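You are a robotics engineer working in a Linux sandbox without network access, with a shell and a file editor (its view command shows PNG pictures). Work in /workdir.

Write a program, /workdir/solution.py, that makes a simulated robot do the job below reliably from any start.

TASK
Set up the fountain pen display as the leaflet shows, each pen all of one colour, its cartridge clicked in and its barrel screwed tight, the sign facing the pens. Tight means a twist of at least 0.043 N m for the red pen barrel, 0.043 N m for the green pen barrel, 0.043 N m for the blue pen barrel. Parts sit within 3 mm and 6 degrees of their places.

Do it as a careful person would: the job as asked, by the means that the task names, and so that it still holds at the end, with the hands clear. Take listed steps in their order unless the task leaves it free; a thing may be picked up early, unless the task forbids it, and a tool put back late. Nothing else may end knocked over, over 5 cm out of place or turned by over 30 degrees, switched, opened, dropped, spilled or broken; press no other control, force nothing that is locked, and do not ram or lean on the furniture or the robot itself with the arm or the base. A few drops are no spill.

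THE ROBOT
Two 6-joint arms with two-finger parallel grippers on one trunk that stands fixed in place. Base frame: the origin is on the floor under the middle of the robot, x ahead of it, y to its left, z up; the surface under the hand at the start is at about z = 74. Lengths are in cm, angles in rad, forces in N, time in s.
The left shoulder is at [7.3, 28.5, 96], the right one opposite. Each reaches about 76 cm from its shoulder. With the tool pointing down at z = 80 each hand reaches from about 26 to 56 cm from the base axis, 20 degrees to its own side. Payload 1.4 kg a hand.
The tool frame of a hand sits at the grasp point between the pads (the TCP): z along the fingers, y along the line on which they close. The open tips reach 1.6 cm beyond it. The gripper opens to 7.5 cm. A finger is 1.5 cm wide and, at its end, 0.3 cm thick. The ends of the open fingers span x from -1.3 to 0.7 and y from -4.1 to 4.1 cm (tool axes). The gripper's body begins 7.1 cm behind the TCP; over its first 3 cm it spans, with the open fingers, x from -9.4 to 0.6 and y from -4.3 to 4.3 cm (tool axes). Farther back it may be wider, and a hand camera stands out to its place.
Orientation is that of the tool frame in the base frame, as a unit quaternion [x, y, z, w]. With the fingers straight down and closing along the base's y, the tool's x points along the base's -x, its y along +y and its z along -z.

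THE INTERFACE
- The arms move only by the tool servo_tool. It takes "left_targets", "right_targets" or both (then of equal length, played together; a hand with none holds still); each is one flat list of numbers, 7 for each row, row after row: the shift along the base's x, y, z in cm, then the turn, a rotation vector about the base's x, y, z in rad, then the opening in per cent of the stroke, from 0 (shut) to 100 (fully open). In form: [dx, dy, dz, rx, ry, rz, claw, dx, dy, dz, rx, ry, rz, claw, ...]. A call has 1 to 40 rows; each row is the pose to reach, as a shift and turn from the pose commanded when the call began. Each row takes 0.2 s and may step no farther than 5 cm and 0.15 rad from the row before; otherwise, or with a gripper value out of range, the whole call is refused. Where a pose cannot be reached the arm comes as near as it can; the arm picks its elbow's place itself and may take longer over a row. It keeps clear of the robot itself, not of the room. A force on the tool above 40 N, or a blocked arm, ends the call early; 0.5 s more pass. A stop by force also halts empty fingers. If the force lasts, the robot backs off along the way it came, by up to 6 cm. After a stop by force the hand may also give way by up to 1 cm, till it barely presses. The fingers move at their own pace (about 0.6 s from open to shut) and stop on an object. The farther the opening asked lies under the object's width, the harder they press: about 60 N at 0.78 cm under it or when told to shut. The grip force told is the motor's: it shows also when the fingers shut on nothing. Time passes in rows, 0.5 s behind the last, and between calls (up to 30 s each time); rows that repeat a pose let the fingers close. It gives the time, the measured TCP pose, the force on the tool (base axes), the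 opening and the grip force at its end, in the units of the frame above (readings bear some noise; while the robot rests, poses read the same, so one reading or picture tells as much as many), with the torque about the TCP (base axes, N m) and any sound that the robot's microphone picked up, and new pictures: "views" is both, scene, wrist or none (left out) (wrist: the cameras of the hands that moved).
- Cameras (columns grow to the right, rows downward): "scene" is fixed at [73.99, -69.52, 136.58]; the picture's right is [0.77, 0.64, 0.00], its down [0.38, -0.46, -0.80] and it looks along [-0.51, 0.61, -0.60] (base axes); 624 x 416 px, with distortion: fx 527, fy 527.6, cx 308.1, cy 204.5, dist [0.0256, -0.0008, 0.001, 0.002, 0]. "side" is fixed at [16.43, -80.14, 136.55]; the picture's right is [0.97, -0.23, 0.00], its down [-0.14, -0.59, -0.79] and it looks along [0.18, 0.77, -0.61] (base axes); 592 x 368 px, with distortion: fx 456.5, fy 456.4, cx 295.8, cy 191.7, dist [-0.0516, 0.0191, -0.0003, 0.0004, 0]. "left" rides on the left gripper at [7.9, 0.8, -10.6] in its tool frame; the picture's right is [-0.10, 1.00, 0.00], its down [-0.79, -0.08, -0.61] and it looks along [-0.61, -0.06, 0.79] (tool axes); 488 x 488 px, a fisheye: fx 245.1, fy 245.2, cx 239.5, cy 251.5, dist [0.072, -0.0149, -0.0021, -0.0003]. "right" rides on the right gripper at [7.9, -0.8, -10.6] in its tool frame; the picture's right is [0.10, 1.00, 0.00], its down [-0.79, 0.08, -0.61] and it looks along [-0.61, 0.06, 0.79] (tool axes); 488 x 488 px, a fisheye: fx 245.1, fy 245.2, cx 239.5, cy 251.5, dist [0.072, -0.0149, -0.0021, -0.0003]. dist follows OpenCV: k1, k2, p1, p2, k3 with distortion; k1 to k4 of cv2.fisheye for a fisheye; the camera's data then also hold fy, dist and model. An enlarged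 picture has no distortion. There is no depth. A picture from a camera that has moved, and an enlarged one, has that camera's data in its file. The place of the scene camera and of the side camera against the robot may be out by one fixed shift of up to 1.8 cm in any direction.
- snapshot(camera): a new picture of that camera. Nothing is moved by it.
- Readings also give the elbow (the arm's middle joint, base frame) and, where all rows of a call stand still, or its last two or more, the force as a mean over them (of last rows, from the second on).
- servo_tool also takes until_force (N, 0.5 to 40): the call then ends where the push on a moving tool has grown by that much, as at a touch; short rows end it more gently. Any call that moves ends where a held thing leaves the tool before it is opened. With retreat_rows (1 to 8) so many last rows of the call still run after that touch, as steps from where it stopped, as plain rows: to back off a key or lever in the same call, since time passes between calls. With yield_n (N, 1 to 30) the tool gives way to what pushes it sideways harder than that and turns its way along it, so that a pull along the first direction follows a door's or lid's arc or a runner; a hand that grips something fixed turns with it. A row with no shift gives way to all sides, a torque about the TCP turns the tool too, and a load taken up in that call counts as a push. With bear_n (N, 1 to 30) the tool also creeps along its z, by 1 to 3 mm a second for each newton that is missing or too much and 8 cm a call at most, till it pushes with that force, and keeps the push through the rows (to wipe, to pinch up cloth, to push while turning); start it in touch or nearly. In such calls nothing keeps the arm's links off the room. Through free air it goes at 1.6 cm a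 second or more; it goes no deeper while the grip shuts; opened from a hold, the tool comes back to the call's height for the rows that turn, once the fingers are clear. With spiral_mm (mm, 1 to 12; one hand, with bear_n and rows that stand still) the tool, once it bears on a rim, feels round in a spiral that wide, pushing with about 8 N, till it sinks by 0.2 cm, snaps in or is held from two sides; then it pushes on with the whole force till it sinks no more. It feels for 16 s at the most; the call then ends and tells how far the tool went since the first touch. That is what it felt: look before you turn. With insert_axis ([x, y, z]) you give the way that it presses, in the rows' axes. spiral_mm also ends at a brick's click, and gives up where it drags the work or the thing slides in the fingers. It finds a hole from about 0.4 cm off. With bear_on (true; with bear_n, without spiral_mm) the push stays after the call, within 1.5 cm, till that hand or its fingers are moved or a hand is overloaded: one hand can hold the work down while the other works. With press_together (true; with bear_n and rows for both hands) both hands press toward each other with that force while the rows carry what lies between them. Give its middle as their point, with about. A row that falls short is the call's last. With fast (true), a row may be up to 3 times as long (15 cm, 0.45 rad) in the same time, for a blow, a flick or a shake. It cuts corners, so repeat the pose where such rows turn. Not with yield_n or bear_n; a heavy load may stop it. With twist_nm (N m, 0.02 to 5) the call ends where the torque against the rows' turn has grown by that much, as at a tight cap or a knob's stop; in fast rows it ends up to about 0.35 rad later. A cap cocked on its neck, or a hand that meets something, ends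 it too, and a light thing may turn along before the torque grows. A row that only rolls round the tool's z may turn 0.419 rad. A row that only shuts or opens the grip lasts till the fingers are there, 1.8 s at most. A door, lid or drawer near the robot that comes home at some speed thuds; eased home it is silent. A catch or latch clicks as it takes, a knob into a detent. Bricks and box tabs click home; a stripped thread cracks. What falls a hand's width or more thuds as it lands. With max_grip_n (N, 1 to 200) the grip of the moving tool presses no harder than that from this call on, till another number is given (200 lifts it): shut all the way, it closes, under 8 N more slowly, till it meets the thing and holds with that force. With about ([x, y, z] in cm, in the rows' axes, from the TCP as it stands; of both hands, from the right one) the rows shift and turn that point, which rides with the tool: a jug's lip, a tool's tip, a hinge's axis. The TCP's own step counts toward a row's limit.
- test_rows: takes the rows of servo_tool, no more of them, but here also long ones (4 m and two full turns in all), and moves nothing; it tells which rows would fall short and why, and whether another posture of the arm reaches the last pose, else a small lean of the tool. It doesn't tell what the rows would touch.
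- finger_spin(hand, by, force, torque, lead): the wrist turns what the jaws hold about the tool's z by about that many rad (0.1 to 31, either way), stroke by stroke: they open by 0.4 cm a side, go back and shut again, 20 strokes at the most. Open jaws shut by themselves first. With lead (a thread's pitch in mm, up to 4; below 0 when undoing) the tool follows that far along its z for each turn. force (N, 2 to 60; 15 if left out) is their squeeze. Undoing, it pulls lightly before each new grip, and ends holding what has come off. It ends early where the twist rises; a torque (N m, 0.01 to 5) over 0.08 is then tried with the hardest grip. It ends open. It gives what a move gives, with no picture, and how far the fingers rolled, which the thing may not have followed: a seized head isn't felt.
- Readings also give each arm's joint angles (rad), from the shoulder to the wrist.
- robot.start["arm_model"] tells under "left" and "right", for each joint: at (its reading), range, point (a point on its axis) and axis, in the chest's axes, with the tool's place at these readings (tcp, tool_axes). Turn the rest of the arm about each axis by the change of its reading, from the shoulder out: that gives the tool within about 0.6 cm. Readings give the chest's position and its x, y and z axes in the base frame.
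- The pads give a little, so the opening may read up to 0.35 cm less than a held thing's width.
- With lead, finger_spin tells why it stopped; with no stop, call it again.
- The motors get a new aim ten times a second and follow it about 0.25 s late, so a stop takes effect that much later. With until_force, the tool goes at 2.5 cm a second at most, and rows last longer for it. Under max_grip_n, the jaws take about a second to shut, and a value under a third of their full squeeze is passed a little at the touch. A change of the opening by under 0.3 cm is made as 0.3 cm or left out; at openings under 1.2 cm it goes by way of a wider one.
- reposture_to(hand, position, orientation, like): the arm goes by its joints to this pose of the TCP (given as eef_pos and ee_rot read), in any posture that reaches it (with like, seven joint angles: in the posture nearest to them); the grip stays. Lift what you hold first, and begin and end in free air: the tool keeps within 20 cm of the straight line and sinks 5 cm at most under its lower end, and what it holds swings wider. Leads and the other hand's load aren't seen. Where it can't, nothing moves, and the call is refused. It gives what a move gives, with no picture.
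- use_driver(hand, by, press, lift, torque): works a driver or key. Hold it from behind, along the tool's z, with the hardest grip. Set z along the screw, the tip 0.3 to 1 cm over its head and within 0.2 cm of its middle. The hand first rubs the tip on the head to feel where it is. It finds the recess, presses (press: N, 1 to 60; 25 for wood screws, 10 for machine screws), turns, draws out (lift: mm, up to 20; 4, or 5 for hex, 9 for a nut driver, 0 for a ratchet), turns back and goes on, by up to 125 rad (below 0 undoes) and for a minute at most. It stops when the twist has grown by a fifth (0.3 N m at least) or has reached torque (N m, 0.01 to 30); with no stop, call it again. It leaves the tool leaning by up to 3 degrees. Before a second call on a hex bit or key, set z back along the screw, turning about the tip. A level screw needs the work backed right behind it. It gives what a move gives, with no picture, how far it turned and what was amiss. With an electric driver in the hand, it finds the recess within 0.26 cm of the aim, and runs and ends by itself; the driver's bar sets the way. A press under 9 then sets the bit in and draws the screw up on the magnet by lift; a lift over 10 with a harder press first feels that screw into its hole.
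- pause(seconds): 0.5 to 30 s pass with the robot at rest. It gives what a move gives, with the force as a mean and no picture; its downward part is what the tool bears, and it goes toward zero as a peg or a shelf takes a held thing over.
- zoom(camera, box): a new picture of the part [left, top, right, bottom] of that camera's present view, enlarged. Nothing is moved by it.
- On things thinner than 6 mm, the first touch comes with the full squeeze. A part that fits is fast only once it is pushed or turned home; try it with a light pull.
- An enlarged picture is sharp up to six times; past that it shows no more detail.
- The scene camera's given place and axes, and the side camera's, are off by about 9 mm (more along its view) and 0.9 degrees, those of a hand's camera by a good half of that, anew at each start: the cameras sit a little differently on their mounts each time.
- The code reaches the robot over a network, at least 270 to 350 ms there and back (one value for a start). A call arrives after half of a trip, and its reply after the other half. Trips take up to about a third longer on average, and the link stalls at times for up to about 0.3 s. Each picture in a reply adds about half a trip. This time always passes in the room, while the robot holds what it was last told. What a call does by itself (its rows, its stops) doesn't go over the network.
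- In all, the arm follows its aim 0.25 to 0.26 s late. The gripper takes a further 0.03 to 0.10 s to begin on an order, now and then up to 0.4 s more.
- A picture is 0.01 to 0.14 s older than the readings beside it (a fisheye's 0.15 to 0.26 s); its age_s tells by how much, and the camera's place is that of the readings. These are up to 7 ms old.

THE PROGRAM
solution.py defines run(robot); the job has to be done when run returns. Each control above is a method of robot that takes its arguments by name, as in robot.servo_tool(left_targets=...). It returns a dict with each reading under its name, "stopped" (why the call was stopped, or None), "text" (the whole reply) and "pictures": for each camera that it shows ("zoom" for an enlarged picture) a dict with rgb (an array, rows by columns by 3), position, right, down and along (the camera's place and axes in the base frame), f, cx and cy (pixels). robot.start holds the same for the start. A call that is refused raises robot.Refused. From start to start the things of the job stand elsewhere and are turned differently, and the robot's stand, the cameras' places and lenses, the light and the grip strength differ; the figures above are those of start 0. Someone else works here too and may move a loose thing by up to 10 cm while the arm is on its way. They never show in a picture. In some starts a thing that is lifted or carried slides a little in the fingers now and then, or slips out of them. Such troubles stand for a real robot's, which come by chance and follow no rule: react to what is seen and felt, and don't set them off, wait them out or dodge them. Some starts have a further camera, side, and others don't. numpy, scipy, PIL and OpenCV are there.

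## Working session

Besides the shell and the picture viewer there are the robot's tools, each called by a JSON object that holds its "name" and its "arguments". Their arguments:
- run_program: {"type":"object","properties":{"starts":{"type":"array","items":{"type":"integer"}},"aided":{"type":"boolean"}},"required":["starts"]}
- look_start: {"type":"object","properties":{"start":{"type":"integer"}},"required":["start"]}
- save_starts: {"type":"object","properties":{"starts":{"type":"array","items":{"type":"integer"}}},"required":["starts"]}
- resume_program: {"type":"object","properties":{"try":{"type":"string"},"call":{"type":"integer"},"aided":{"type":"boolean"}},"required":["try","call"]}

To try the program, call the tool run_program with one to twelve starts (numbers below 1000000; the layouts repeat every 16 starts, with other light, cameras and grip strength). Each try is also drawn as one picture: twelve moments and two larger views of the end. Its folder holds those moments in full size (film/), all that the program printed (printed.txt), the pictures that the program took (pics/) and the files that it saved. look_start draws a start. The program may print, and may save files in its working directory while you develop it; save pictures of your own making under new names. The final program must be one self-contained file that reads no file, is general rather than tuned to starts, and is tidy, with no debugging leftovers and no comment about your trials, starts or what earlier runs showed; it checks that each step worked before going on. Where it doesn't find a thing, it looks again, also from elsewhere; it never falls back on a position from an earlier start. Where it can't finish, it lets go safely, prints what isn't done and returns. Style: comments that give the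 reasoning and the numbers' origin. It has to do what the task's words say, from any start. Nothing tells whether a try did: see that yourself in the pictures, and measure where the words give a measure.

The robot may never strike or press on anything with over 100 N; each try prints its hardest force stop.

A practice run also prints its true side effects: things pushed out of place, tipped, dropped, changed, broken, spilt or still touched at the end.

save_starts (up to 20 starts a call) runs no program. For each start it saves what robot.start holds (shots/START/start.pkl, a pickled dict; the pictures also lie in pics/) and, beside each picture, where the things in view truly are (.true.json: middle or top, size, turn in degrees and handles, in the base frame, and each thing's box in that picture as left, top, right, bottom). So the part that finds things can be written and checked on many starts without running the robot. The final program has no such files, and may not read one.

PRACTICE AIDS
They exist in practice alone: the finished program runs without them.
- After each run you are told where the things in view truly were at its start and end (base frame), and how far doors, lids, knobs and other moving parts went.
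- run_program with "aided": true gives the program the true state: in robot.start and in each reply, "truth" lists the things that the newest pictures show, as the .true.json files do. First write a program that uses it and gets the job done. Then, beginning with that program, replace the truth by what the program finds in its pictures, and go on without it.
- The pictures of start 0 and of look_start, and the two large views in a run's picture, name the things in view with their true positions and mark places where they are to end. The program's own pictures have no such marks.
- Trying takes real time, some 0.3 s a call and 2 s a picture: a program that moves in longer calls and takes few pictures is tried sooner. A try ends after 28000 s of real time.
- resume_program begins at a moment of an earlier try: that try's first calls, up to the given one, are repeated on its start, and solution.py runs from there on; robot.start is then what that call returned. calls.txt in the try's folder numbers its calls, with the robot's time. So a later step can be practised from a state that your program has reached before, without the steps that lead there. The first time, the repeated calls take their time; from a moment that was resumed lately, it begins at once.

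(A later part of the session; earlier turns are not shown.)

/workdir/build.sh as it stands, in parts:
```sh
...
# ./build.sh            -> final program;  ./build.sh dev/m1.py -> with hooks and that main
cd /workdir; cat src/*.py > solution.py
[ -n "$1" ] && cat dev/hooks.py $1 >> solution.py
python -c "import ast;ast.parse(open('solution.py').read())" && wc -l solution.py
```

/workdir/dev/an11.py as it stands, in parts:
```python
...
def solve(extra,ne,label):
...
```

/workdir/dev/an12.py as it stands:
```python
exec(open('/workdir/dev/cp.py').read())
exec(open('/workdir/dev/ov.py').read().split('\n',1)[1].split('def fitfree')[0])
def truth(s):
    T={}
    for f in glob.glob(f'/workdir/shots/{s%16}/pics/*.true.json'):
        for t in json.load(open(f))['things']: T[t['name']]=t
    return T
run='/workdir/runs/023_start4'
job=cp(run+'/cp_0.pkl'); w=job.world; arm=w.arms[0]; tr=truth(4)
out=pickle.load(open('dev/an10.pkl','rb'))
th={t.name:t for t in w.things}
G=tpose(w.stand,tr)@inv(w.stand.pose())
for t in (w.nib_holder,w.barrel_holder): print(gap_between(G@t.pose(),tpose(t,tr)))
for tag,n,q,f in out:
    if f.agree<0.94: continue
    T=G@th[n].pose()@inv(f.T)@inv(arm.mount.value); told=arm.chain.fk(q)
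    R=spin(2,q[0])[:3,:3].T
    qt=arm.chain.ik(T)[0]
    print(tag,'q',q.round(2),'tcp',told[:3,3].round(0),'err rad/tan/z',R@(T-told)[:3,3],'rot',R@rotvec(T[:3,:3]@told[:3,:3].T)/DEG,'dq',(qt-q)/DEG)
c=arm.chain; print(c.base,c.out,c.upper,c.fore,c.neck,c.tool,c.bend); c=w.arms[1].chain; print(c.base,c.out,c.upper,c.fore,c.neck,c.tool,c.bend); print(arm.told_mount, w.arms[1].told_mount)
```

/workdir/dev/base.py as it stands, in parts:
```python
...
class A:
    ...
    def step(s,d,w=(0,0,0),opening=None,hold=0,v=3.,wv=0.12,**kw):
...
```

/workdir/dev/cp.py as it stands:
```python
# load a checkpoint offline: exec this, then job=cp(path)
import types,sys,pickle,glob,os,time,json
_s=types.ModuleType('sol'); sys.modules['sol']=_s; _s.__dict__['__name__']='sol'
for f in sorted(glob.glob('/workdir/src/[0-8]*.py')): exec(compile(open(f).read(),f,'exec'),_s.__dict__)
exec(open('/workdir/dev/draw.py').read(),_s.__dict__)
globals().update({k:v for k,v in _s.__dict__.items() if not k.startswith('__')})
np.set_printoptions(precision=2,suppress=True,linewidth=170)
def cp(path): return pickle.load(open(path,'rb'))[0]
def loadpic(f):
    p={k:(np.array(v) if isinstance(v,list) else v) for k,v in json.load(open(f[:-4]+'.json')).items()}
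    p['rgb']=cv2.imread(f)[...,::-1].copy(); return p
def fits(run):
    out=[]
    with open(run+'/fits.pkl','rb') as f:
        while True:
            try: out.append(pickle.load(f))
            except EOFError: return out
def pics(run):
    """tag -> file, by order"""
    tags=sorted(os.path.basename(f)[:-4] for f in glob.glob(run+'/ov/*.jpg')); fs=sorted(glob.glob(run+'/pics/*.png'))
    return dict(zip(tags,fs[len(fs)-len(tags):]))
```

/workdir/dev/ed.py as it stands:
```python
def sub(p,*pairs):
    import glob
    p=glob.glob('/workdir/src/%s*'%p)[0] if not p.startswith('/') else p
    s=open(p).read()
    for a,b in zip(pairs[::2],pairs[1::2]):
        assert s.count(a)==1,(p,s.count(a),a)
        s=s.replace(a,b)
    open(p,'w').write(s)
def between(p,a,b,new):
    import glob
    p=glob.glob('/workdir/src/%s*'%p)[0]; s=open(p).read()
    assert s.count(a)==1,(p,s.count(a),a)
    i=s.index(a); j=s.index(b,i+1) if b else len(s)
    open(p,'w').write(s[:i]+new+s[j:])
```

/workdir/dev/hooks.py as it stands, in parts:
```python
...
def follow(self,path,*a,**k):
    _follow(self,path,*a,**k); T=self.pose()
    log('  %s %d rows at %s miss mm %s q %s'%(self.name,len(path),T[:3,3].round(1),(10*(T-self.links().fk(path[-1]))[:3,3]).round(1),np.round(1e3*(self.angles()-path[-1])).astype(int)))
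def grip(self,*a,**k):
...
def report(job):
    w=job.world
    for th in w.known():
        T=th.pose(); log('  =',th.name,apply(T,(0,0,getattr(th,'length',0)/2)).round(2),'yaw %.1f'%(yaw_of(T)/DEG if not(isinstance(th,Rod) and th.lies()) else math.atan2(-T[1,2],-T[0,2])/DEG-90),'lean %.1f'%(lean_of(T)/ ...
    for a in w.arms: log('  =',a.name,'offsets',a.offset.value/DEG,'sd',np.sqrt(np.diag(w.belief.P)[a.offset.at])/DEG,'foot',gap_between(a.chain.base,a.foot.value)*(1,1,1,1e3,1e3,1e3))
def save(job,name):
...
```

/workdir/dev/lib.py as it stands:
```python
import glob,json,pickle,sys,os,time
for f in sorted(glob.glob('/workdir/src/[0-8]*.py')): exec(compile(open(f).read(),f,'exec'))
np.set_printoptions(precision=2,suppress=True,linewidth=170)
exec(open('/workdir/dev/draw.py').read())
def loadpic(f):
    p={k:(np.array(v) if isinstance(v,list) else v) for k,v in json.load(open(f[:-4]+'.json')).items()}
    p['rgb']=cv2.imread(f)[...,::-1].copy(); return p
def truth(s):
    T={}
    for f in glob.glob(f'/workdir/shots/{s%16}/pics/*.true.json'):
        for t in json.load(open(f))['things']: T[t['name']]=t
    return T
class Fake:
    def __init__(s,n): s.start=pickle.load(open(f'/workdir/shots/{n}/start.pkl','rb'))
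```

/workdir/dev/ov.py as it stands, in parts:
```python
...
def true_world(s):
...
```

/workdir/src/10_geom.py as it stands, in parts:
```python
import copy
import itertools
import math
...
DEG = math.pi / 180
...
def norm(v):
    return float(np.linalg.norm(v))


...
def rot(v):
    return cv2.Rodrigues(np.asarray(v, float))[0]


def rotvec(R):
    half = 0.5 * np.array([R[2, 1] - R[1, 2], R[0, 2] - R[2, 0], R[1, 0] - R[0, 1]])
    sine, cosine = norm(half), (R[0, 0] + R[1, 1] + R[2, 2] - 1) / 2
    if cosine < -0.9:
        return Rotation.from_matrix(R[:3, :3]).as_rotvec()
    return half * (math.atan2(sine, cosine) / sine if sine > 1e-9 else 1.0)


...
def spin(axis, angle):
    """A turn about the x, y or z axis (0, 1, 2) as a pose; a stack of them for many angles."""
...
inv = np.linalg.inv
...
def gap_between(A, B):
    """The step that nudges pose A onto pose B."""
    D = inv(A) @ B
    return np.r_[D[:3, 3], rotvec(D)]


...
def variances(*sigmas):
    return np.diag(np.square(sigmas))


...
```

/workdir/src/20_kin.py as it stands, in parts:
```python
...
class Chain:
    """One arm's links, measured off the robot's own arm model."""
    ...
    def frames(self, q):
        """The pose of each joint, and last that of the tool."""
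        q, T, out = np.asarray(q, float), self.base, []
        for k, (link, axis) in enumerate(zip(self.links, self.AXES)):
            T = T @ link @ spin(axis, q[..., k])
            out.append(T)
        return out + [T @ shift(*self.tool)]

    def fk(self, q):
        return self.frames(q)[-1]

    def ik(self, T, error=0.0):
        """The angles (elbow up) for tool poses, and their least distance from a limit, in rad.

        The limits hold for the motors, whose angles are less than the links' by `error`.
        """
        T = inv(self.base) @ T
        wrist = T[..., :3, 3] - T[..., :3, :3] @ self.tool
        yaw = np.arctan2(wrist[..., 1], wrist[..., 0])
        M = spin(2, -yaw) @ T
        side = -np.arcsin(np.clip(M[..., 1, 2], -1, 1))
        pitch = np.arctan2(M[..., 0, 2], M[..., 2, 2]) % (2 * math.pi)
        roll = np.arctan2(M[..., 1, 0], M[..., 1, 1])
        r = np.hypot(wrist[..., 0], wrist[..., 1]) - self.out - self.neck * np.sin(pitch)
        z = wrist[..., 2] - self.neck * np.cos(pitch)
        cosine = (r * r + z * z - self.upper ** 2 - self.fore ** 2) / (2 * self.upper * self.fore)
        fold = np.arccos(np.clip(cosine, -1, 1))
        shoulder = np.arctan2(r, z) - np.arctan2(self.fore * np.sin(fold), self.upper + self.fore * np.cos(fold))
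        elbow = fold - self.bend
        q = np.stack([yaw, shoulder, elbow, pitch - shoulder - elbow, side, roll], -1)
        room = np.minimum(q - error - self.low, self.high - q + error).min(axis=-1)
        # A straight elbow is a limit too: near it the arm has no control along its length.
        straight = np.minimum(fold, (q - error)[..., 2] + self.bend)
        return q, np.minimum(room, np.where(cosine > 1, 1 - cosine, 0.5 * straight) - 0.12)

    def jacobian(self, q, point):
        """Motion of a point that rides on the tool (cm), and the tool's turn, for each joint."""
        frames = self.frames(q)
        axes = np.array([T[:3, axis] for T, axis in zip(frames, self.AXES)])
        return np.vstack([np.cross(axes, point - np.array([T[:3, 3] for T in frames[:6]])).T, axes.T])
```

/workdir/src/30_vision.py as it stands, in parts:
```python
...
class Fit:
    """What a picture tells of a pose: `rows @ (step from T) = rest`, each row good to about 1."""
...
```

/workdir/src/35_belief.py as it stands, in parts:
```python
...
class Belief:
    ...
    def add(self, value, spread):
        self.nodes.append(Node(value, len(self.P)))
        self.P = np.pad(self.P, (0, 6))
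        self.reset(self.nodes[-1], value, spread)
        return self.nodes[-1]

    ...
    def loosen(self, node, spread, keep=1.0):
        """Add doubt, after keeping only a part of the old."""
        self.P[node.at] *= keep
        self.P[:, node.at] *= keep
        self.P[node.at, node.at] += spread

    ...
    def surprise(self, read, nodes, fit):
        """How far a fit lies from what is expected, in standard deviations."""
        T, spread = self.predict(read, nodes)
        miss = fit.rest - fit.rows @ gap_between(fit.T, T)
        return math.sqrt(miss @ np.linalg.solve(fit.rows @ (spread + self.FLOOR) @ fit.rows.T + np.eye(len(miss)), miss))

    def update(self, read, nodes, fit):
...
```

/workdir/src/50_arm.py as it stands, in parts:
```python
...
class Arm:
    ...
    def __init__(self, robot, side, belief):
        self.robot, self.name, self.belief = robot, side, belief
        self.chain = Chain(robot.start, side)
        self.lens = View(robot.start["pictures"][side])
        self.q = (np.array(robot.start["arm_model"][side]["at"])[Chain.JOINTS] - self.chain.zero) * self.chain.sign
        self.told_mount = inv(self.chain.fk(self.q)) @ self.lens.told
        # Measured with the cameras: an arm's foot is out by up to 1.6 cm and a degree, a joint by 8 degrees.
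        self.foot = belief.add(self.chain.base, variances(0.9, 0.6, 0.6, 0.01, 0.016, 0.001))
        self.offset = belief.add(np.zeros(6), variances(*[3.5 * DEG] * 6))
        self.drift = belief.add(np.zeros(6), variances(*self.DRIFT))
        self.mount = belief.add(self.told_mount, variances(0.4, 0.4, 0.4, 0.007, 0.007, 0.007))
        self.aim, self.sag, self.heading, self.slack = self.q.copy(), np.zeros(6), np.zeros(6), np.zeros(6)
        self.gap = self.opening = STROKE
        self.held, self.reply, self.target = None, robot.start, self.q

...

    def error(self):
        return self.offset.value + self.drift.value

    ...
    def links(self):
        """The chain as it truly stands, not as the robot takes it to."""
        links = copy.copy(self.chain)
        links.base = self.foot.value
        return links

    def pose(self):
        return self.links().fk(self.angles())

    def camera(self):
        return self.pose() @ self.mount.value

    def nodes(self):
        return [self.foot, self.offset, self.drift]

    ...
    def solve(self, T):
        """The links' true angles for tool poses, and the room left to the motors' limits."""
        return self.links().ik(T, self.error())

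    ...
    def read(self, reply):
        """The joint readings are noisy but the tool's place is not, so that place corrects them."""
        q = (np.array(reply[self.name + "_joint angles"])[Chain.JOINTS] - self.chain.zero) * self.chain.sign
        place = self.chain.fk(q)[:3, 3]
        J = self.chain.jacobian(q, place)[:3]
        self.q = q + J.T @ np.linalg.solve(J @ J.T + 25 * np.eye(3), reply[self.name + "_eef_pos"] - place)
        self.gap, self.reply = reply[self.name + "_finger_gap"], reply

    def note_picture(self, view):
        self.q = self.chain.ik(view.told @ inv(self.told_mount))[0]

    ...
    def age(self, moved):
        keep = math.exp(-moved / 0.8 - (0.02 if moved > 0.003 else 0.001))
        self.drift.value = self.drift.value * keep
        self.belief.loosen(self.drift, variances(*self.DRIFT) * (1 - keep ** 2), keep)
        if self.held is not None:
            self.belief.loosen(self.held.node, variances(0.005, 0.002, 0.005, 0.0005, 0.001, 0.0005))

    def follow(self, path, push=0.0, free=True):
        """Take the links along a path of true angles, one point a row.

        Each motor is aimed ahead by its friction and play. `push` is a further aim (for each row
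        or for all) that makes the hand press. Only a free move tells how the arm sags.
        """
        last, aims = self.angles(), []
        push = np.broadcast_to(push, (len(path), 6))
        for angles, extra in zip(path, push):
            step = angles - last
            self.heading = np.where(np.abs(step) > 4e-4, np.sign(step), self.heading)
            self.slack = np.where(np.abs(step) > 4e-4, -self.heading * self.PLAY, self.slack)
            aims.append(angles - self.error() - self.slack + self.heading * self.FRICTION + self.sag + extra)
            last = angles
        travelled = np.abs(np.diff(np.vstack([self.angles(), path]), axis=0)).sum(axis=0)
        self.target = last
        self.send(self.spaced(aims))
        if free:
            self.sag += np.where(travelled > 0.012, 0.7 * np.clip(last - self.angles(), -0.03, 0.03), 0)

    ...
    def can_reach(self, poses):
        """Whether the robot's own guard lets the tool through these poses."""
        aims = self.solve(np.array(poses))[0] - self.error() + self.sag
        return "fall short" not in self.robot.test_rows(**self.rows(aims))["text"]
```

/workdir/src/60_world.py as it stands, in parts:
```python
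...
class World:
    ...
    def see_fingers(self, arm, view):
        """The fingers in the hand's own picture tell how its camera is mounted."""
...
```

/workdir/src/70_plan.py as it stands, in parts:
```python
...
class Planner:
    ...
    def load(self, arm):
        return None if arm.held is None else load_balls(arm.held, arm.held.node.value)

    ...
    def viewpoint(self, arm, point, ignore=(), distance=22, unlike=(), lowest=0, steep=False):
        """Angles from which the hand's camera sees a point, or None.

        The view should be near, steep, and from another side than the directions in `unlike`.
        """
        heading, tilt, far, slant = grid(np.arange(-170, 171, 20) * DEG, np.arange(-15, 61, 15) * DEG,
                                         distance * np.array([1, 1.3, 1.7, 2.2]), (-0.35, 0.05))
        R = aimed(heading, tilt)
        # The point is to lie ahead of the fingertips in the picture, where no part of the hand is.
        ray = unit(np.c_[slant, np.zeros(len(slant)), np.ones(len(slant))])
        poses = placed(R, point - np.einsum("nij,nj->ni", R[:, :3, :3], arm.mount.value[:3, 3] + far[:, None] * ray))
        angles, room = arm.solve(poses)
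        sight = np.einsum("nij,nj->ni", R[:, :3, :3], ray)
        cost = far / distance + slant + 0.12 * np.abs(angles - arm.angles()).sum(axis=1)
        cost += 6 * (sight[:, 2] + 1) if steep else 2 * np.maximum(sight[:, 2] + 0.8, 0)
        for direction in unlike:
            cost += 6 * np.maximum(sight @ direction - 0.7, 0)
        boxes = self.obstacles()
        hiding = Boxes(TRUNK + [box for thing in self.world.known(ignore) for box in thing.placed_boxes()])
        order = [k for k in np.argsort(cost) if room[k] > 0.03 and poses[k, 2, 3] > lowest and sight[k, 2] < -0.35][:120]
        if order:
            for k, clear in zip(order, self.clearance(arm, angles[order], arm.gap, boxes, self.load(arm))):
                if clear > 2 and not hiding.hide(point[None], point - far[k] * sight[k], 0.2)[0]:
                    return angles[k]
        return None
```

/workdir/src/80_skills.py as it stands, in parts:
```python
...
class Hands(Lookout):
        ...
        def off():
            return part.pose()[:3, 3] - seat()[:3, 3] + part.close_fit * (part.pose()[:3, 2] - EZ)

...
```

View /workdir/dev/a.png

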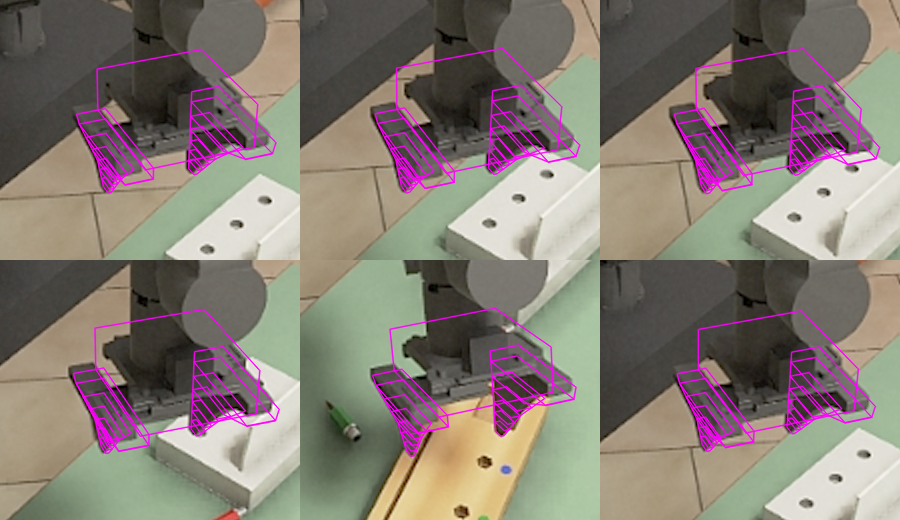

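View /workdir/dev/b.png

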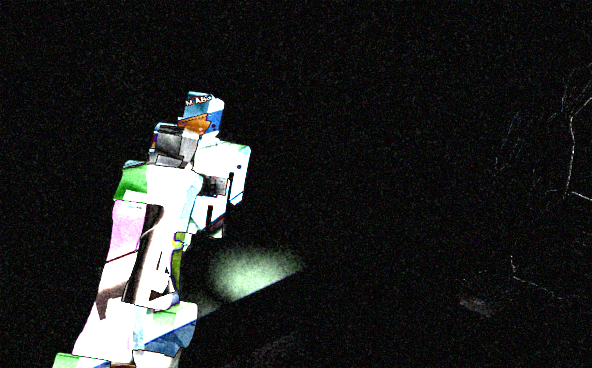

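```bash
cd /workdir && python - <<'E'
import pickle,cv2,numpy as np
rec=pickle.load(open('runs/025_start4/rec.pkl','rb'))
ims=[np.asarray(rec[k][1]['side']['rgb']) for k in (0,3)]+[np.asarray(rec[k][1]['scene']['rgb']) for k in (0,3)]
ims=[cv2.resize((255*(i/255)**0.6).astype(np.uint8),(640,420)) for i in ims]
cv2.imwrite('dev/a.png',np.vstack([np.hstack(ims[:2]),np.hstack(ims[2:])])[...,::-1])
E
```

```text
(no output)
```

View /workdir/dev/a.png

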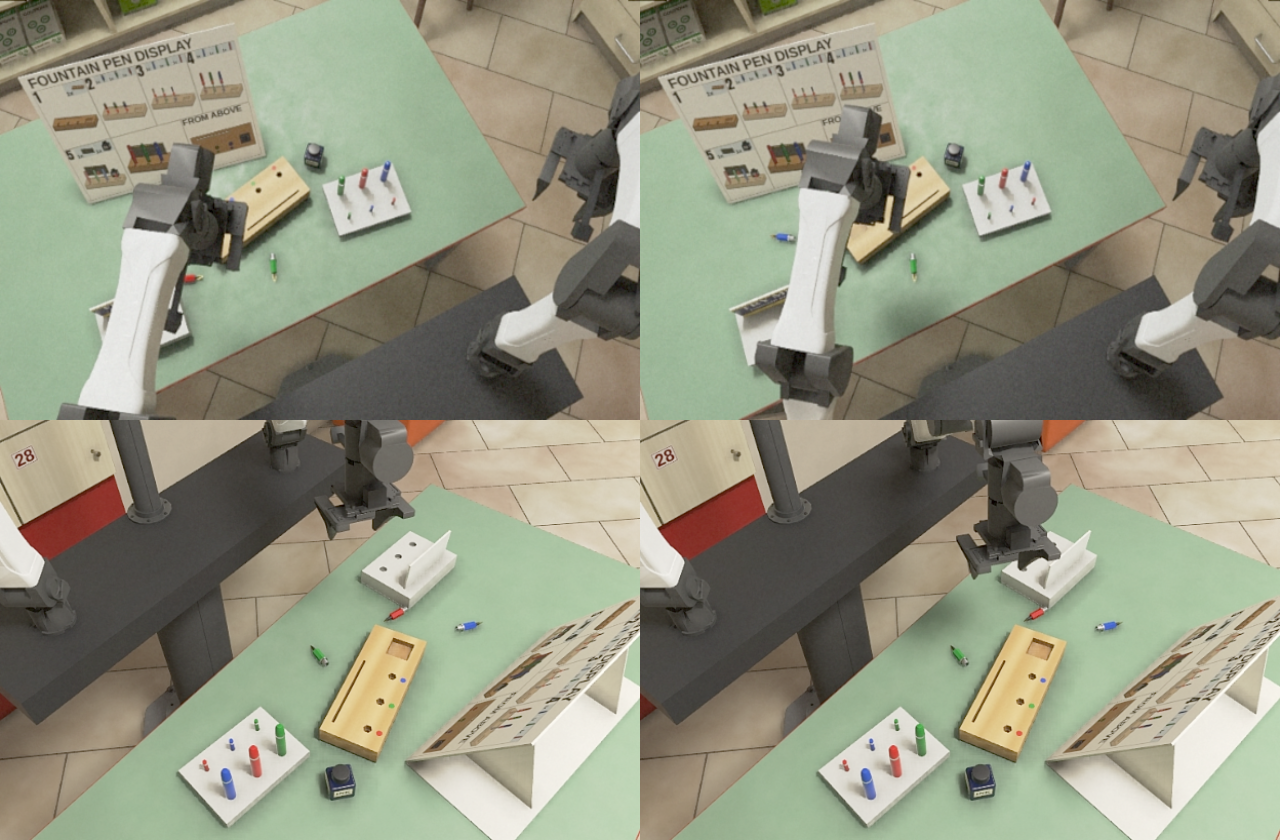

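```bash
cd /workdir && cat > dev/an15.py <<'E'
exec(open('/workdir/dev/ov.py').read())
c=Chain(Fake(4).start,'left')
out=pickle.load(open('dev/an13.pkl','rb'))
for k,(q,T) in enumerate(out):
    if k in (8,9,11,12,13,14,16,19,22): continue
    qt,room=c.ik(T); W=lambda T:(T[:3,3]-T[:3,:3]@c.tool)
    told=c.fk(q); F=c.frames(q); G=c.frames(qt)
    print('q',q.round(2),'dq',((qt-q)/DEG).round(1),'fold true %.2f'%(qt[2]+c.bend),'tcp err',(T-told)[:3,3],'wrist err',W(T)-W(told),'unreach %.2f'%norm((G[6]-T)[:3,3]))
E
python dev/an15.py
```

```text
q [-0.61  0.74  0.72  1.4   0.   -0.  ] dq [ 0.7  5.5 -8.5  9.3  1.2  0.1] fold true 0.33 tcp err [-1.02  0.93 -0.69] wrist err [ 0.73  0.17 -0.75] unreach 0.00
q [-0.29  0.75  0.7   1.4   0.01  0.01] dq [ -0.4   6.7 -10.9  10.6   1.2  -0.6] fold true 0.26 tcp err [-1.48 -0.27 -0.69] wrist err [ 0.49 -0.46 -0.74] unreach 0.00
q [-0.45  0.75  0.71  1.41 -0.    0.  ] dq [  0.5   6.5 -10.5  10.2   1.3  -0.2] fold true 0.28 tcp err [-1.11  0.56 -0.67] wrist err [ 0.75  0.11 -0.74] unreach 0.00
q [-0.61  0.75  0.71  1.41 -0.01 -0.  ] dq [ 1.2  5.7 -8.8  9.2  1.3  0.2] fold true 0.32 tcp err [-0.7   1.19 -0.72] wrist err [ 1.01  0.46 -0.79] unreach 0.00
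q [-0.8   0.75  0.7   1.41  0.01  0.  ] dq [  2.1   7.2 -11.7  10.8   1.2   0.6] fold true 0.25 tcp err [ 0.14  1.79 -0.73] wrist err [ 1.69  0.67 -0.78] unreach 0.00
q [-1.    0.75  0.7   1.42 -0.    0.  ] dq [ 3.1  6.  -9.3  9.6  1.1  1.2] fold true 0.30 tcp err [ 1.09  2.32 -0.72] wrist err [ 2.38  0.92 -0.82] unreach 0.00
q [-0.8   0.75  0.72  1.41  0.    0.01] dq [  1.7   6.3 -10.1  10.    1.1   0.7] fold true 0.30 tcp err [-0.12  1.6  -0.66] wrist err [ 1.4   0.51 -0.74] unreach 0.00
q [-0.61  0.75  0.71  1.41 -0.    0.  ] dq [ 0.7  5.6 -8.5  9.   1.3  0.2] fold true 0.32 tcp err [-0.94  0.87 -0.71] wrist err [ 0.76  0.15 -0.78] unreach 0.00
q [-0.61  0.75  0.69  1.42 -0.01 -1.5 ] dq [  1.5   7.6 -12.6  11.8   1.6   0.6] fold true 0.23 tcp err [-0.55  1.36 -1.01] wrist err [ 1.21  0.62 -0.73] unreach 0.00
q [-0.61  0.76  0.69  1.42 -0.    1.41] dq [ 0.8  4.8 -7.3  8.6  1.6 -0.2] fold true 0.32 tcp err [-1.04  0.97 -1.2 ] wrist err [ 0.67  0.3  -0.76] unreach 0.00
q [-0.62  0.74  0.7   1.41 -0.3  -0.  ] dq [ 1.1  5.3 -8.1  8.4  1.4  0.2] fold true 0.32 tcp err [-0.64  1.01 -0.83] wrist err [ 0.94  0.37 -0.78] unreach 0.00
q [-0.6   0.75  0.71  1.43 -0.6   0.  ] dq [ 0.9  5.6 -8.8  8.2  1.4  0.4] fold true 0.32 tcp err [-0.37  0.67 -0.8 ] wrist err [ 0.94  0.19 -0.72] unreach 0.00
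q [-0.61  0.75  0.72  1.41  0.3  -0.  ] dq [  1.    6.7 -10.9  10.7   1.    0. ] fold true 0.29 tcp err [-0.69  1.05 -0.53] wrist err [ 0.96  0.27 -0.73] unreach 0.00
q [-0.61  0.75  0.71  1.4   0.6   0.01] dq [  0.8   6.8 -10.9  11.1   0.9   0. ] fold true 0.28 tcp err [-0.65  0.91 -0.45] wrist err [ 0.83  0.18 -0.75] unreach 0.00
q [-0.59  0.89  0.53  1.4  -0.    0.01] dq [ -0.3   7.5 -13.3  11.9   1.3  -0.6] fold true 0.06 tcp err [-1.8   0.41 -0.76] wrist err [-0.03 -0.29 -0.74] unreach 0.00
q [-0.62  0.62  0.94  1.39 -0.   -0.01] dq [ 2.2  6.3 -9.1  9.   1.1  0.5] fold true 0.54 tcp err [ 0.16  1.5  -0.5 ] wrist err [ 1.88  0.75 -0.72] unreach 0.00
q [-0.6   0.45  1.21  1.27 -0.01 -0.  ] dq [ 2.3  5.  -6.3  7.4  1.1  0.6] fold true 0.86 tcp err [ 0.16  1.43 -0.48] wrist err [ 1.86  0.7  -0.65] unreach 0.00
q [-0.61  0.3   1.4   1.2   0.    0.  ] dq [ 2.7  4.4 -4.9  6.5  1.   0.8] fold true 1.08 tcp err [ 0.26  1.6  -0.49] wrist err [ 1.92  0.86 -0.63] unreach 0.00
q [-0.61  0.1   1.6   1.19  0.01  0.01] dq [ 2.9  4.1 -3.6  5.4  1.2  1.2] fold true 1.29 tcp err [ 0.2   1.43 -0.51] wrist err [ 1.83  0.71 -0.62] unreach 0.00
q [-0.61  0.44  1.21  1.22 -0.    0.  ] dq [ 2.6  4.9 -6.3  7.4  1.2  0.6] fold true 0.86 tcp err [ 0.27  1.62 -0.53] wrist err [ 1.94  0.9  -0.61] unreach 0.00
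q [-0.6   0.75  0.71  1.4  -0.    0.01] dq [ 1.   5.5 -8.5  9.3  1.3  0.1] fold true 0.32 tcp err [-0.93  1.12 -0.71] wrist err [ 0.85  0.39 -0.76] unreach 0.00
q [-0.61  0.75  0.7   1.1   0.01  0.  ] dq [ 0.8  5.1 -7.8  9.2  1.5 -0.3] fold true 0.32 tcp err [-0.99  1.06 -1.52] wrist err [ 0.77  0.31 -0.99] unreach 0.00
q [-0.61  0.75  0.71  1.4  -0.   -0.  ] dq [ 1.1  5.5 -8.5  9.3  1.3  0. ] fold true 0.32 tcp err [-0.87  1.19 -0.74] wrist err [ 0.91  0.43 -0.81] unreach 0.00
```

```bash
cd /workdir && cat >> dev/an14.py <<'E'
E
python - <<'E'
s=open('/workdir/dev/an14.py').read()
s=s.replace("ims=[]\n","ims=[]; OUT=[]\n").replace("  sv=View","  OUT.append((arm.q.copy(),T))\n  sv=View")+"pickle.dump(OUT,open('dev/an14.pkl','wb'))\n"
open('/workdir/dev/an14.py','w').write(s)
s=open('/workdir/dev/an12.py').read()
s=s.replace("for tag,n,q,f in out:","OUT=[]\nfor tag,n,q,f in out:").replace("    R=spin","    OUT.append((q,T))\n    R=spin")+"pickle.dump(OUT[:-1],open('dev/an12.pkl','wb'))\n"
open('/workdir/dev/an12.py','w').write(s)
E
python dev/an14.py >/dev/null; python dev/an12.py > /dev/null; cat > dev/an16.py <<'E'
exec(open('/workdir/dev/ov.py').read())
from scipy.optimize import least_squares
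c=Chain(Fake(4).start,'left')
D=sum([pickle.load(open('dev/an1%d.pkl'%k,'rb')) for k in (3,4,2)],[])
def corr(q,G,mode):
    T=c.fk(q)
    if mode=='ik':
        Q=c.base@G@inv(c.base)@T; return c.ik(Q)[0]-q
    J=c.jacobian(q,T[:3,3]); Q=c.base@G@inv(c.base)@T
    tw=np.r_[(Q-T)[:3,3],rotvec(Q[:3,:3]@T[:3,:3].T)]
    if mode=='lin': return np.linalg.solve(J,tw)
def model(x,q,mode,nrm,order):
    G=pose(rot(x[3:6]),x[:3]); d=x[6:12]
    q0=q+d if order else q
    dq=corr(q0,G,mode); n=np.abs(dq).max() if nrm=='max' else norm(dq)
    lam=min(1,x[12]/n)
    return c.fk(q+d+lam*dq),lam
for mode in('ik','lin'):
  for nrm in('max','l2'):
    for order in(0,1):
      def res(x,show=0):
        r=[x[:3]/3,x[3:6]/.03,x[6:12]/.06]
        for q,T in D:
            M,lam=model(x,q,mode,nrm,order); e=np.r_[(T-M)[:3,3]/.1,rotvec(T[:3,:3]@M[:3,:3].T)/DEG/.2]; r.append(e)
            if show: print(q.round(2),'%.2f'%lam,e*(.1,.1,.1,.2,.2,.2))
        return np.concatenate(r)
      best=min((least_squares(res,np.r_[2,2,0,0,0,.03,-.03,0,0,.11,.02,0,b],loss='soft_l1') for b in(.1,.16,.25)),key=lambda s:s.cost)
      x=best.x; print(mode,nrm,order,'cost %.0f'%best.cost,x[:3],x[3:6]/DEG,x[6:12]/DEG,'%.3f'%x[12],flush=True)
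E
python dev/an16.py
```

```text
ik max 0 cost 141 [ 1.85  0.03 -0.8 ] [-0.18 -0.7   2.45] [-1.38  1.96 -2.59  7.35  1.14 -0.7 ] 0.114
ik max 1 cost 151 [ 1.65 -0.02 -0.93] [-0.28 -0.63  2.42] [-1.26  2.21 -3.1   7.57  1.17 -0.62] 0.099
ik l2 0 cost 140 [ 1.87  0.05 -0.84] [-0.19 -0.72  2.51] [-1.47  1.95 -2.62  7.41  1.13 -0.73] 0.145
ik l2 1 cost 148 [ 1.66  0.01 -0.98] [-0.29 -0.65  2.5 ] [-1.37  2.26 -3.26  7.71  1.17 -0.65] 0.124
lin max 0 cost 132 [ 2.16 -0.05 -0.62] [-0.12 -0.62  2.88] [-2.03  1.37 -1.57  6.87  1.11 -0.93] 0.131
lin max 1 cost 130 [ 2.08 -0.09 -0.64] [-0.16 -0.5   2.69] [-1.87  1.43 -1.71  6.87  1.16 -0.93] 0.130
lin l2 0 cost 133 [ 2.16 -0.04 -0.7 ] [-0.14 -0.64  3.04] [-2.17  1.46 -1.83  7.06  1.1  -0.93] 0.162
lin l2 1 cost 130 [ 2.06 -0.08 -0.72] [-0.19 -0.52  2.79] [-1.94  1.54 -2.    7.06  1.16 -0.93] 0.159
```

```bash
cd /workdir && python - <<'E'
import sys; sys.path.insert(0,'dev')
from ed import *
between('20','    def ik(self, T, error=0.0):','    def jacobian','''    def ik(self, T):
        """The angles (elbow up) for tool poses. Out of reach, the elbow is given as straight."""
        T = inv(self.base) @ T
        wrist = T[..., :3, 3] - T[..., :3, :3] @ self.tool
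        yaw = np.arctan2(wrist[..., 1], wrist[..., 0])
        M = spin(2, -yaw) @ T
        side = -np.arcsin(np.clip(M[..., 1, 2], -1, 1))
        pitch = np.arctan2(M[..., 0, 2], M[..., 2, 2]) % (2 * math.pi)
        roll = np.arctan2(M[..., 1, 0], M[..., 1, 1])
        r = np.hypot(wrist[..., 0], wrist[..., 1]) - self.out - self.neck * np.sin(pitch)
        z = wrist[..., 2] - self.neck * np.cos(pitch)
        cosine = (r * r + z * z - self.upper ** 2 - self.fore ** 2) / (2 * self.upper * self.fore)
        fold = np.arccos(np.clip(cosine, -1, 1))
        shoulder = np.arctan2(r, z) - np.arctan2(self.fore * np.sin(fold), self.upper + self.fore * np.cos(fold))
        elbow = fold - self.bend
        return np.stack([yaw, shoulder, elbow, pitch - shoulder - elbow, side, roll], -1)

    def room(self, q):
        """The least distance from a limit, in rad. A straight elbow is one too: near it the arm
        has no control along its length."""
        return np.minimum(np.minimum(q - self.low, self.high - q).min(axis=-1), 0.5 * (q[..., 2] + self.bend) - 0.12)

    def carry(self, q, step):
        """The change of the angles that moves the hand as a small step of the arm's foot would."""
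        yaw, shoulder, elbow, wrist, side, _ = np.moveaxis(q, -1, 0)
        (up_r, up_z), (fore_r, fore_z), (neck_r, neck_z), (across, ahead) = (
            (np.sin(a), np.cos(a)) for a in (shoulder, shoulder + elbow + self.bend, shoulder + elbow + wrist, yaw))
        r = self.out + self.upper * up_r + self.fore * fore_r + self.neck * neck_r
        z = self.upper * up_z + self.fore * fore_z + self.neck * neck_z
        (out, aside), (tip, nod) = ((x * ahead + y * across, y * ahead - x * across) for x, y in (step[:2], step[3:5]))
        slew = (aside - tip * z) / np.maximum(r, 5)
        roll = (tip * neck_r - slew * neck_z) / np.maximum(np.cos(side), 0.2)
        pitch = nod + roll * np.sin(side)
        dr, dz = out + nod * z - self.neck * neck_z * pitch, step[2] - nod * r + self.neck * neck_r * pitch
        lever = np.maximum(np.sin(elbow + self.bend), 0.05)
        upper, fore = (dr * fore_r + dz * fore_z) / (self.upper * lever), -(dr * up_r + dz * up_z) / (self.fore * lever)
        return np.stack([slew + step[5], upper, fore - upper, pitch - fore, tip * neck_z + slew * neck_r, roll], -1)

''')
between('50','        # Measured with the cameras: an arm','        self.drift =','''        # Measured with the cameras: the joints read up to 8 degrees off. The readings make up for most
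        # of that as if the arm's foot stood up to 2 cm aside, but by no more than 0.13 rad in any joint.
        self.offset = belief.add(np.zeros(6), variances(*np.array([2, 2, 2, 3.5, 2.5, 4]) * DEG))
        self.foot = belief.add(np.zeros(6), variances(1.1, 0.7, 0.6, 0.01, 0.016, 0.012))
        self.cap = belief.add(np.zeros(6), 0.15 ** 2 + variances(*[0.05] * 6))
''')
between('50','    def error(self):','    def camera(self):','''    def error(self, q):
        """How far the links stand off the readings q."""
        fixed = self.offset.value
        back = self.chain.carry(q + fixed, self.foot.value - np.r_[np.zeros(5), fixed[0]])
        excess = np.abs(back / (0.13 * np.exp(self.cap.value))).max(axis=-1, keepdims=True)
        return fixed + self.drift.value + back / np.maximum(excess, 1)

    def readings(self, angles, rounds=8):
        """What the motors read when the links stand at these angles."""
        q = angles - self.offset.value
        for _ in range(rounds):
            q = angles - self.error(q)
        return q

    def angles(self):
        return self.q + self.slack + self.error(self.q)

    def pose(self):
        return self.chain.fk(self.angles())

''')
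sub('50','return [self.foot, self.offset, self.drift]','return [self.offset, self.foot, self.cap, self.drift]',
'''        """The links' true angles for tool poses, and the room left to the motors' limits."""
        return self.links().ik(T, self.error())''','''        """The links' true angles for tool poses, and the room left to their and the motors' limits."""
        angles = self.chain.ik(T)
        return angles, np.minimum(self.chain.room(angles) + 0.03, self.chain.room(self.readings(angles, 2)))''',
'self.q = self.chain.ik(view.told @ inv(self.told_mount))[0]','self.q = self.chain.ik(view.told @ inv(self.told_mount))',
'aims.append(angles - self.error() - self.slack +','aims.append(self.readings(angles - self.slack) +',
'self.solve(np.array(poses))[0] - self.error() + self.sag','self.readings(self.chain.ik(np.array(poses))) + self.sag',
'''        if self.held is not None:
            self.belief.loosen(self.held.node''','''        self.belief.loosen(self.cap, variances(*[0.03] * 6) * (1 - keep ** 2))
        if self.held is not None:
            self.belief.loosen(self.held.node''')
import glob,re
for f in glob.glob('src/*.py')+['dev/hooks.py']:
    s=open(f).read(); open(f,'w').write(s.replace('.links().','.chain.'))
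sub('10','import copy\n','')
sub('70','''        cost = far / distance + slant +''','''        cost = far / distance + slant + 3 * np.maximum(0.3 - room, 0) +''')
sub('/workdir/dev/hooks.py',"'foot',gap_between(a.chain.base,a.foot.value)*(1,1,1,1e3,1e3,1e3))","'foot',a.foot.value*(1,1,1,1e3,1e3,1e3),'cap %.3f'%(0.13*np.exp(a.cap.value[2])),'sd %.2f'%w.belief.P[a.cap.at,a.cap.at][2,2]**.5)")
E
grep -n "links\b\|\.error(\|\.ik(\|copy\." src/*.py; cat > dev/an17.py <<'E'
exec(open('/workdir/dev/ov.py').read())
c=Chain(Fake(4).start,'left'); r=np.random.default_rng(0)
for k in range(3):
    q=np.array([-.6,.6,1.,1.2,.4,.7])+r.normal(size=6)*.2; st=r.normal(size=6)*np.r_[1,1,1,.02,.02,.02]*1e-3
    Q=c.base@pose(rot(st[3:]),st[:3])@inv(c.base)@c.fk(q); print(1e6*(c.ik(Q)-q),1e6*c.carry(q,st))
# replay the left arm's calibration of start 4
w=true_world(4); arm=w.arms[0]; w.see_fingers(arm,arm.lens)
D=pickle.load(open('dev/an12.pkl','rb'))+pickle.load(open('dev/an14.pkl','rb'))
for q,T in D:
    m=np.abs(q-arm.q).max(); arm.q=q; arm.age(m); f=Fit(T,np.diag(1/np.r_[.1,.1,.1,.004,.004,.004]),np.zeros(6))
    print('su %.1f'%w.belief.surprise(arm.pose,arm.nodes(),f),(T-arm.pose())[:3,3]); w.belief.update(arm.pose,arm.nodes(),f)
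print(arm.offset.value/DEG,arm.foot.value,arm.cap.value)
E
python dev/an17.py
```

```text
src/20_kin.py:10:    """One arm's links, measured off the robot's own arm model."""
src/20_kin.py:31:        self.links = [np.eye(4), shift(x=self.out), shift(z=self.upper),
src/20_kin.py:38:        for k, (link, axis) in enumerate(zip(self.links, self.AXES)):
src/50_arm.py:41:        """How far the links stand off the readings q."""
src/50_arm.py:48:        """What the motors read when the links stand at these angles."""
src/50_arm.py:51:            q = angles - self.error(q)
src/50_arm.py:55:        return self.q + self.slack + self.error(self.q)
src/50_arm.py:70:        """The links' true angles for tool poses, and the room left to their and the motors' limits."""
src/50_arm.py:71:        angles = self.chain.ik(T)
src/50_arm.py:98:        self.q = self.chain.ik(view.told @ inv(self.told_mount))
src/50_arm.py:128:        """Take the links along a path of true angles, one point a row.
src/50_arm.py:226:        aims = self.readings(self.chain.ik(np.array(poses))) + self.sag
src/70_plan.py:44:        # The camera and what the hand holds can swing against the arm's own long links.
[ 41.75   4.4  -19.55   2.03  23.01  38.44] [ 41.75   4.4  -19.55   2.03  23.01  38.44]
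[ 10.16 -33.75  89.55 -32.42 -15.47  20.6 ] [ 10.16 -33.76  89.56 -32.43 -15.47  20.6 ]
[-10.39 -48.95 102.12 -47.68 -17.12  -9.35] [-10.39 -48.96 102.13 -47.69 -17.12  -9.35]
su 2.0 [-1.65  0.65 -0.53]
su 0.9 [ 0.4  -0.36  0.17]
su 7.7 [ 1.74  1.13 -0.15]
su 2.1 [ 0.05  0.12 -0.15]
su 5.4 [-0.46 -0.35  0.17]
su 4.6 [-0.36  0.1   0.11]
su 2.7 [-0.22 -0.01 -0.03]
su 14.9 [ 2.22  1.28 -0.64]
su 2.8 [ 0.37 -0.09 -0.18]
su 10.3 [ 1.45  0.64 -0.47]
su 5.0 [ 0.73  0.17 -0.1 ]
su 3.5 [0.47 0.1  0.01]
su 1.8 [-0.09 -0.12  0.07]
su 11.2 [-1.06 -1.03  0.26]
su 6.6 [-0.91 -0.35  0.19]
su 7.7 [ 0.88  0.45 -0.37]
[-1.68  2.91 -4.91  9.07  0.47 -1.24] [ 1.34  0.2  -0.94 -0.01 -0.   -0.  ] [0.07 0.07 0.08 0.07 0.07 0.07]
```

```bash
cd /workdir && cat > dev/an17.py <<'E'
exec(open('/workdir/dev/ov.py').read())
A=pickle.load(open('dev/an12.pkl','rb')); B=pickle.load(open('dev/an14.pkl','rb')); C=pickle.load(open('dev/an13.pkl','rb'))
for order in ([A[7],A[2],A[3],A[9]]+[A[0],A[4]]+B+C[1:6], [A[2],A[0],A[7],A[4]]+B+C[1:6]):
  w=true_world(4); arm=w.arms[0]; w.see_fingers(arm,arm.lens)
  for q,T in order:
    m=np.abs(q-arm.q).max(); arm.q=q; arm.age(m); f=Fit(T,np.diag(1/np.r_[.1,.1,.1,.004,.004,.004]),np.zeros(6))
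    print('su %.1f'%w.belief.surprise(arm.pose,arm.nodes(),f),'fold %.2f'%(q[2]-.24),(T-arm.pose())[:3,3]); w.belief.update(arm.pose,arm.nodes(),f)
  print(arm.offset.value/DEG,arm.foot.value,arm.cap.value)
E
python dev/an17.py
```

```text
su 3.1 fold 0.94 [ 1.03  2.09 -1.15]
su 2.0 fold 0.96 [0.66 0.33 0.18]
su 1.3 fold 1.21 [ 0.14 -0.07 -0.1 ]
su 3.8 fold 1.30 [ 0.01 -0.36 -0.14]
su 3.3 fold 0.34 [-0.01  0.01  0.89]
su 3.3 fold 0.51 [-0.47 -0.15  0.13]
su 2.6 fold 0.97 [-0.12 -0.03 -0.12]
su 3.0 fold 0.70 [ 0.58  0.38 -0.1 ]
su 1.2 fold 0.57 [ 0.07  0.13 -0.03]
su 0.8 fold 0.31 [ 0.04 -0.09 -0.04]
su 3.0 fold 0.55 [-0.5  -0.2   0.11]
su 1.8 fold 0.95 [-0.01 -0.05 -0.14]
su 2.6 fold 0.46 [ 0.16 -0.36 -0.05]
su 2.6 fold 0.47 [ 0.32  0.17 -0.01]
su 1.6 fold 0.47 [ 0.2   0.15 -0.03]
su 1.3 fold 0.46 [-0.01 -0.08  0.13]
su 1.8 fold 0.46 [0.24 0.09 0.09]
[-1.73  2.03 -2.99  7.71  1.14 -0.8 ] [ 1.84 -0.05 -0.75 -0.   -0.01  0.02] [-0.21 -0.21 -0.17 -0.21 -0.21 -0.21]
su 2.9 fold 0.96 [ 0.04  0.51 -0.47]
su 3.6 fold 0.34 [ 0.37 -0.11  0.43]
su 10.6 fold 0.94 [ 2.07  0.97 -0.14]
su 5.4 fold 0.51 [-0.97 -0.6  -0.16]
su 4.1 fold 0.97 [0.7  0.27 0.01]
su 2.1 fold 0.70 [ 0.22  0.15 -0.1 ]
su 1.2 fold 0.57 [ 0.02  0.07 -0.1 ]
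su 1.7 fold 0.31 [ 0.08 -0.25 -0.16]
su 2.1 fold 0.55 [-0.41 -0.11  0.  ]
su 2.8 fold 0.95 [ 0.38  0.15 -0.14]
su 2.4 fold 0.46 [ 0.15 -0.34  0.02]
su 2.6 fold 0.47 [ 0.32  0.18 -0.03]
su 1.6 fold 0.47 [ 0.19  0.14 -0.1 ]
su 1.0 fold 0.46 [ 0.05 -0.07 -0.01]
su 3.3 fold 0.46 [ 0.49  0.14 -0.08]
[-2.4   0.73 -0.69  7.    0.9  -0.97] [ 2.15 -0.34 -0.79 -0.01 -0.01  0.01] [0.17 0.17 0.19 0.17 0.17 0.17]
```

```bash
cd /workdir && for s in 5 8 10; do grep -n "MISSES.*nib unit" runs/023_start$s/log.txt | tail -4; done; python - <<'E'
import glob,cv2,numpy as np
fs=[sorted(glob.glob('/workdir/runs/023_start%d/ov/*.jpg'%s))[-k] for k in (1,2) for s in (5,8,10)]
print(fs)
ims=[cv2.resize(cv2.imread(f),(488,488)) for f in fs]
cv2.imwrite('/workdir/dev/a.png',np.vstack([np.hstack(ims[:3]),np.hstack(ims[3:])]))
E
```

```text
389: 176  339        left MISSES red nib unit 0.44/39
113:  50  101        left MISSES green nib unit 0.46/33
447: 189  354       right MISSES blue nib unit 0.42/74
['/workdir/runs/023_start5/ov/0176_left.jpg', '/workdir/runs/023_start8/ov/0050_left.jpg', '/workdir/runs/023_start10/ov/0189_right.jpg', '/workdir/runs/023_start5/ov/0172_left.jpg', '/workdir/runs/023_start8/ov/0046_left.jpg', '/workdir/runs/023_start10/ov/0186_left.jpg']
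```

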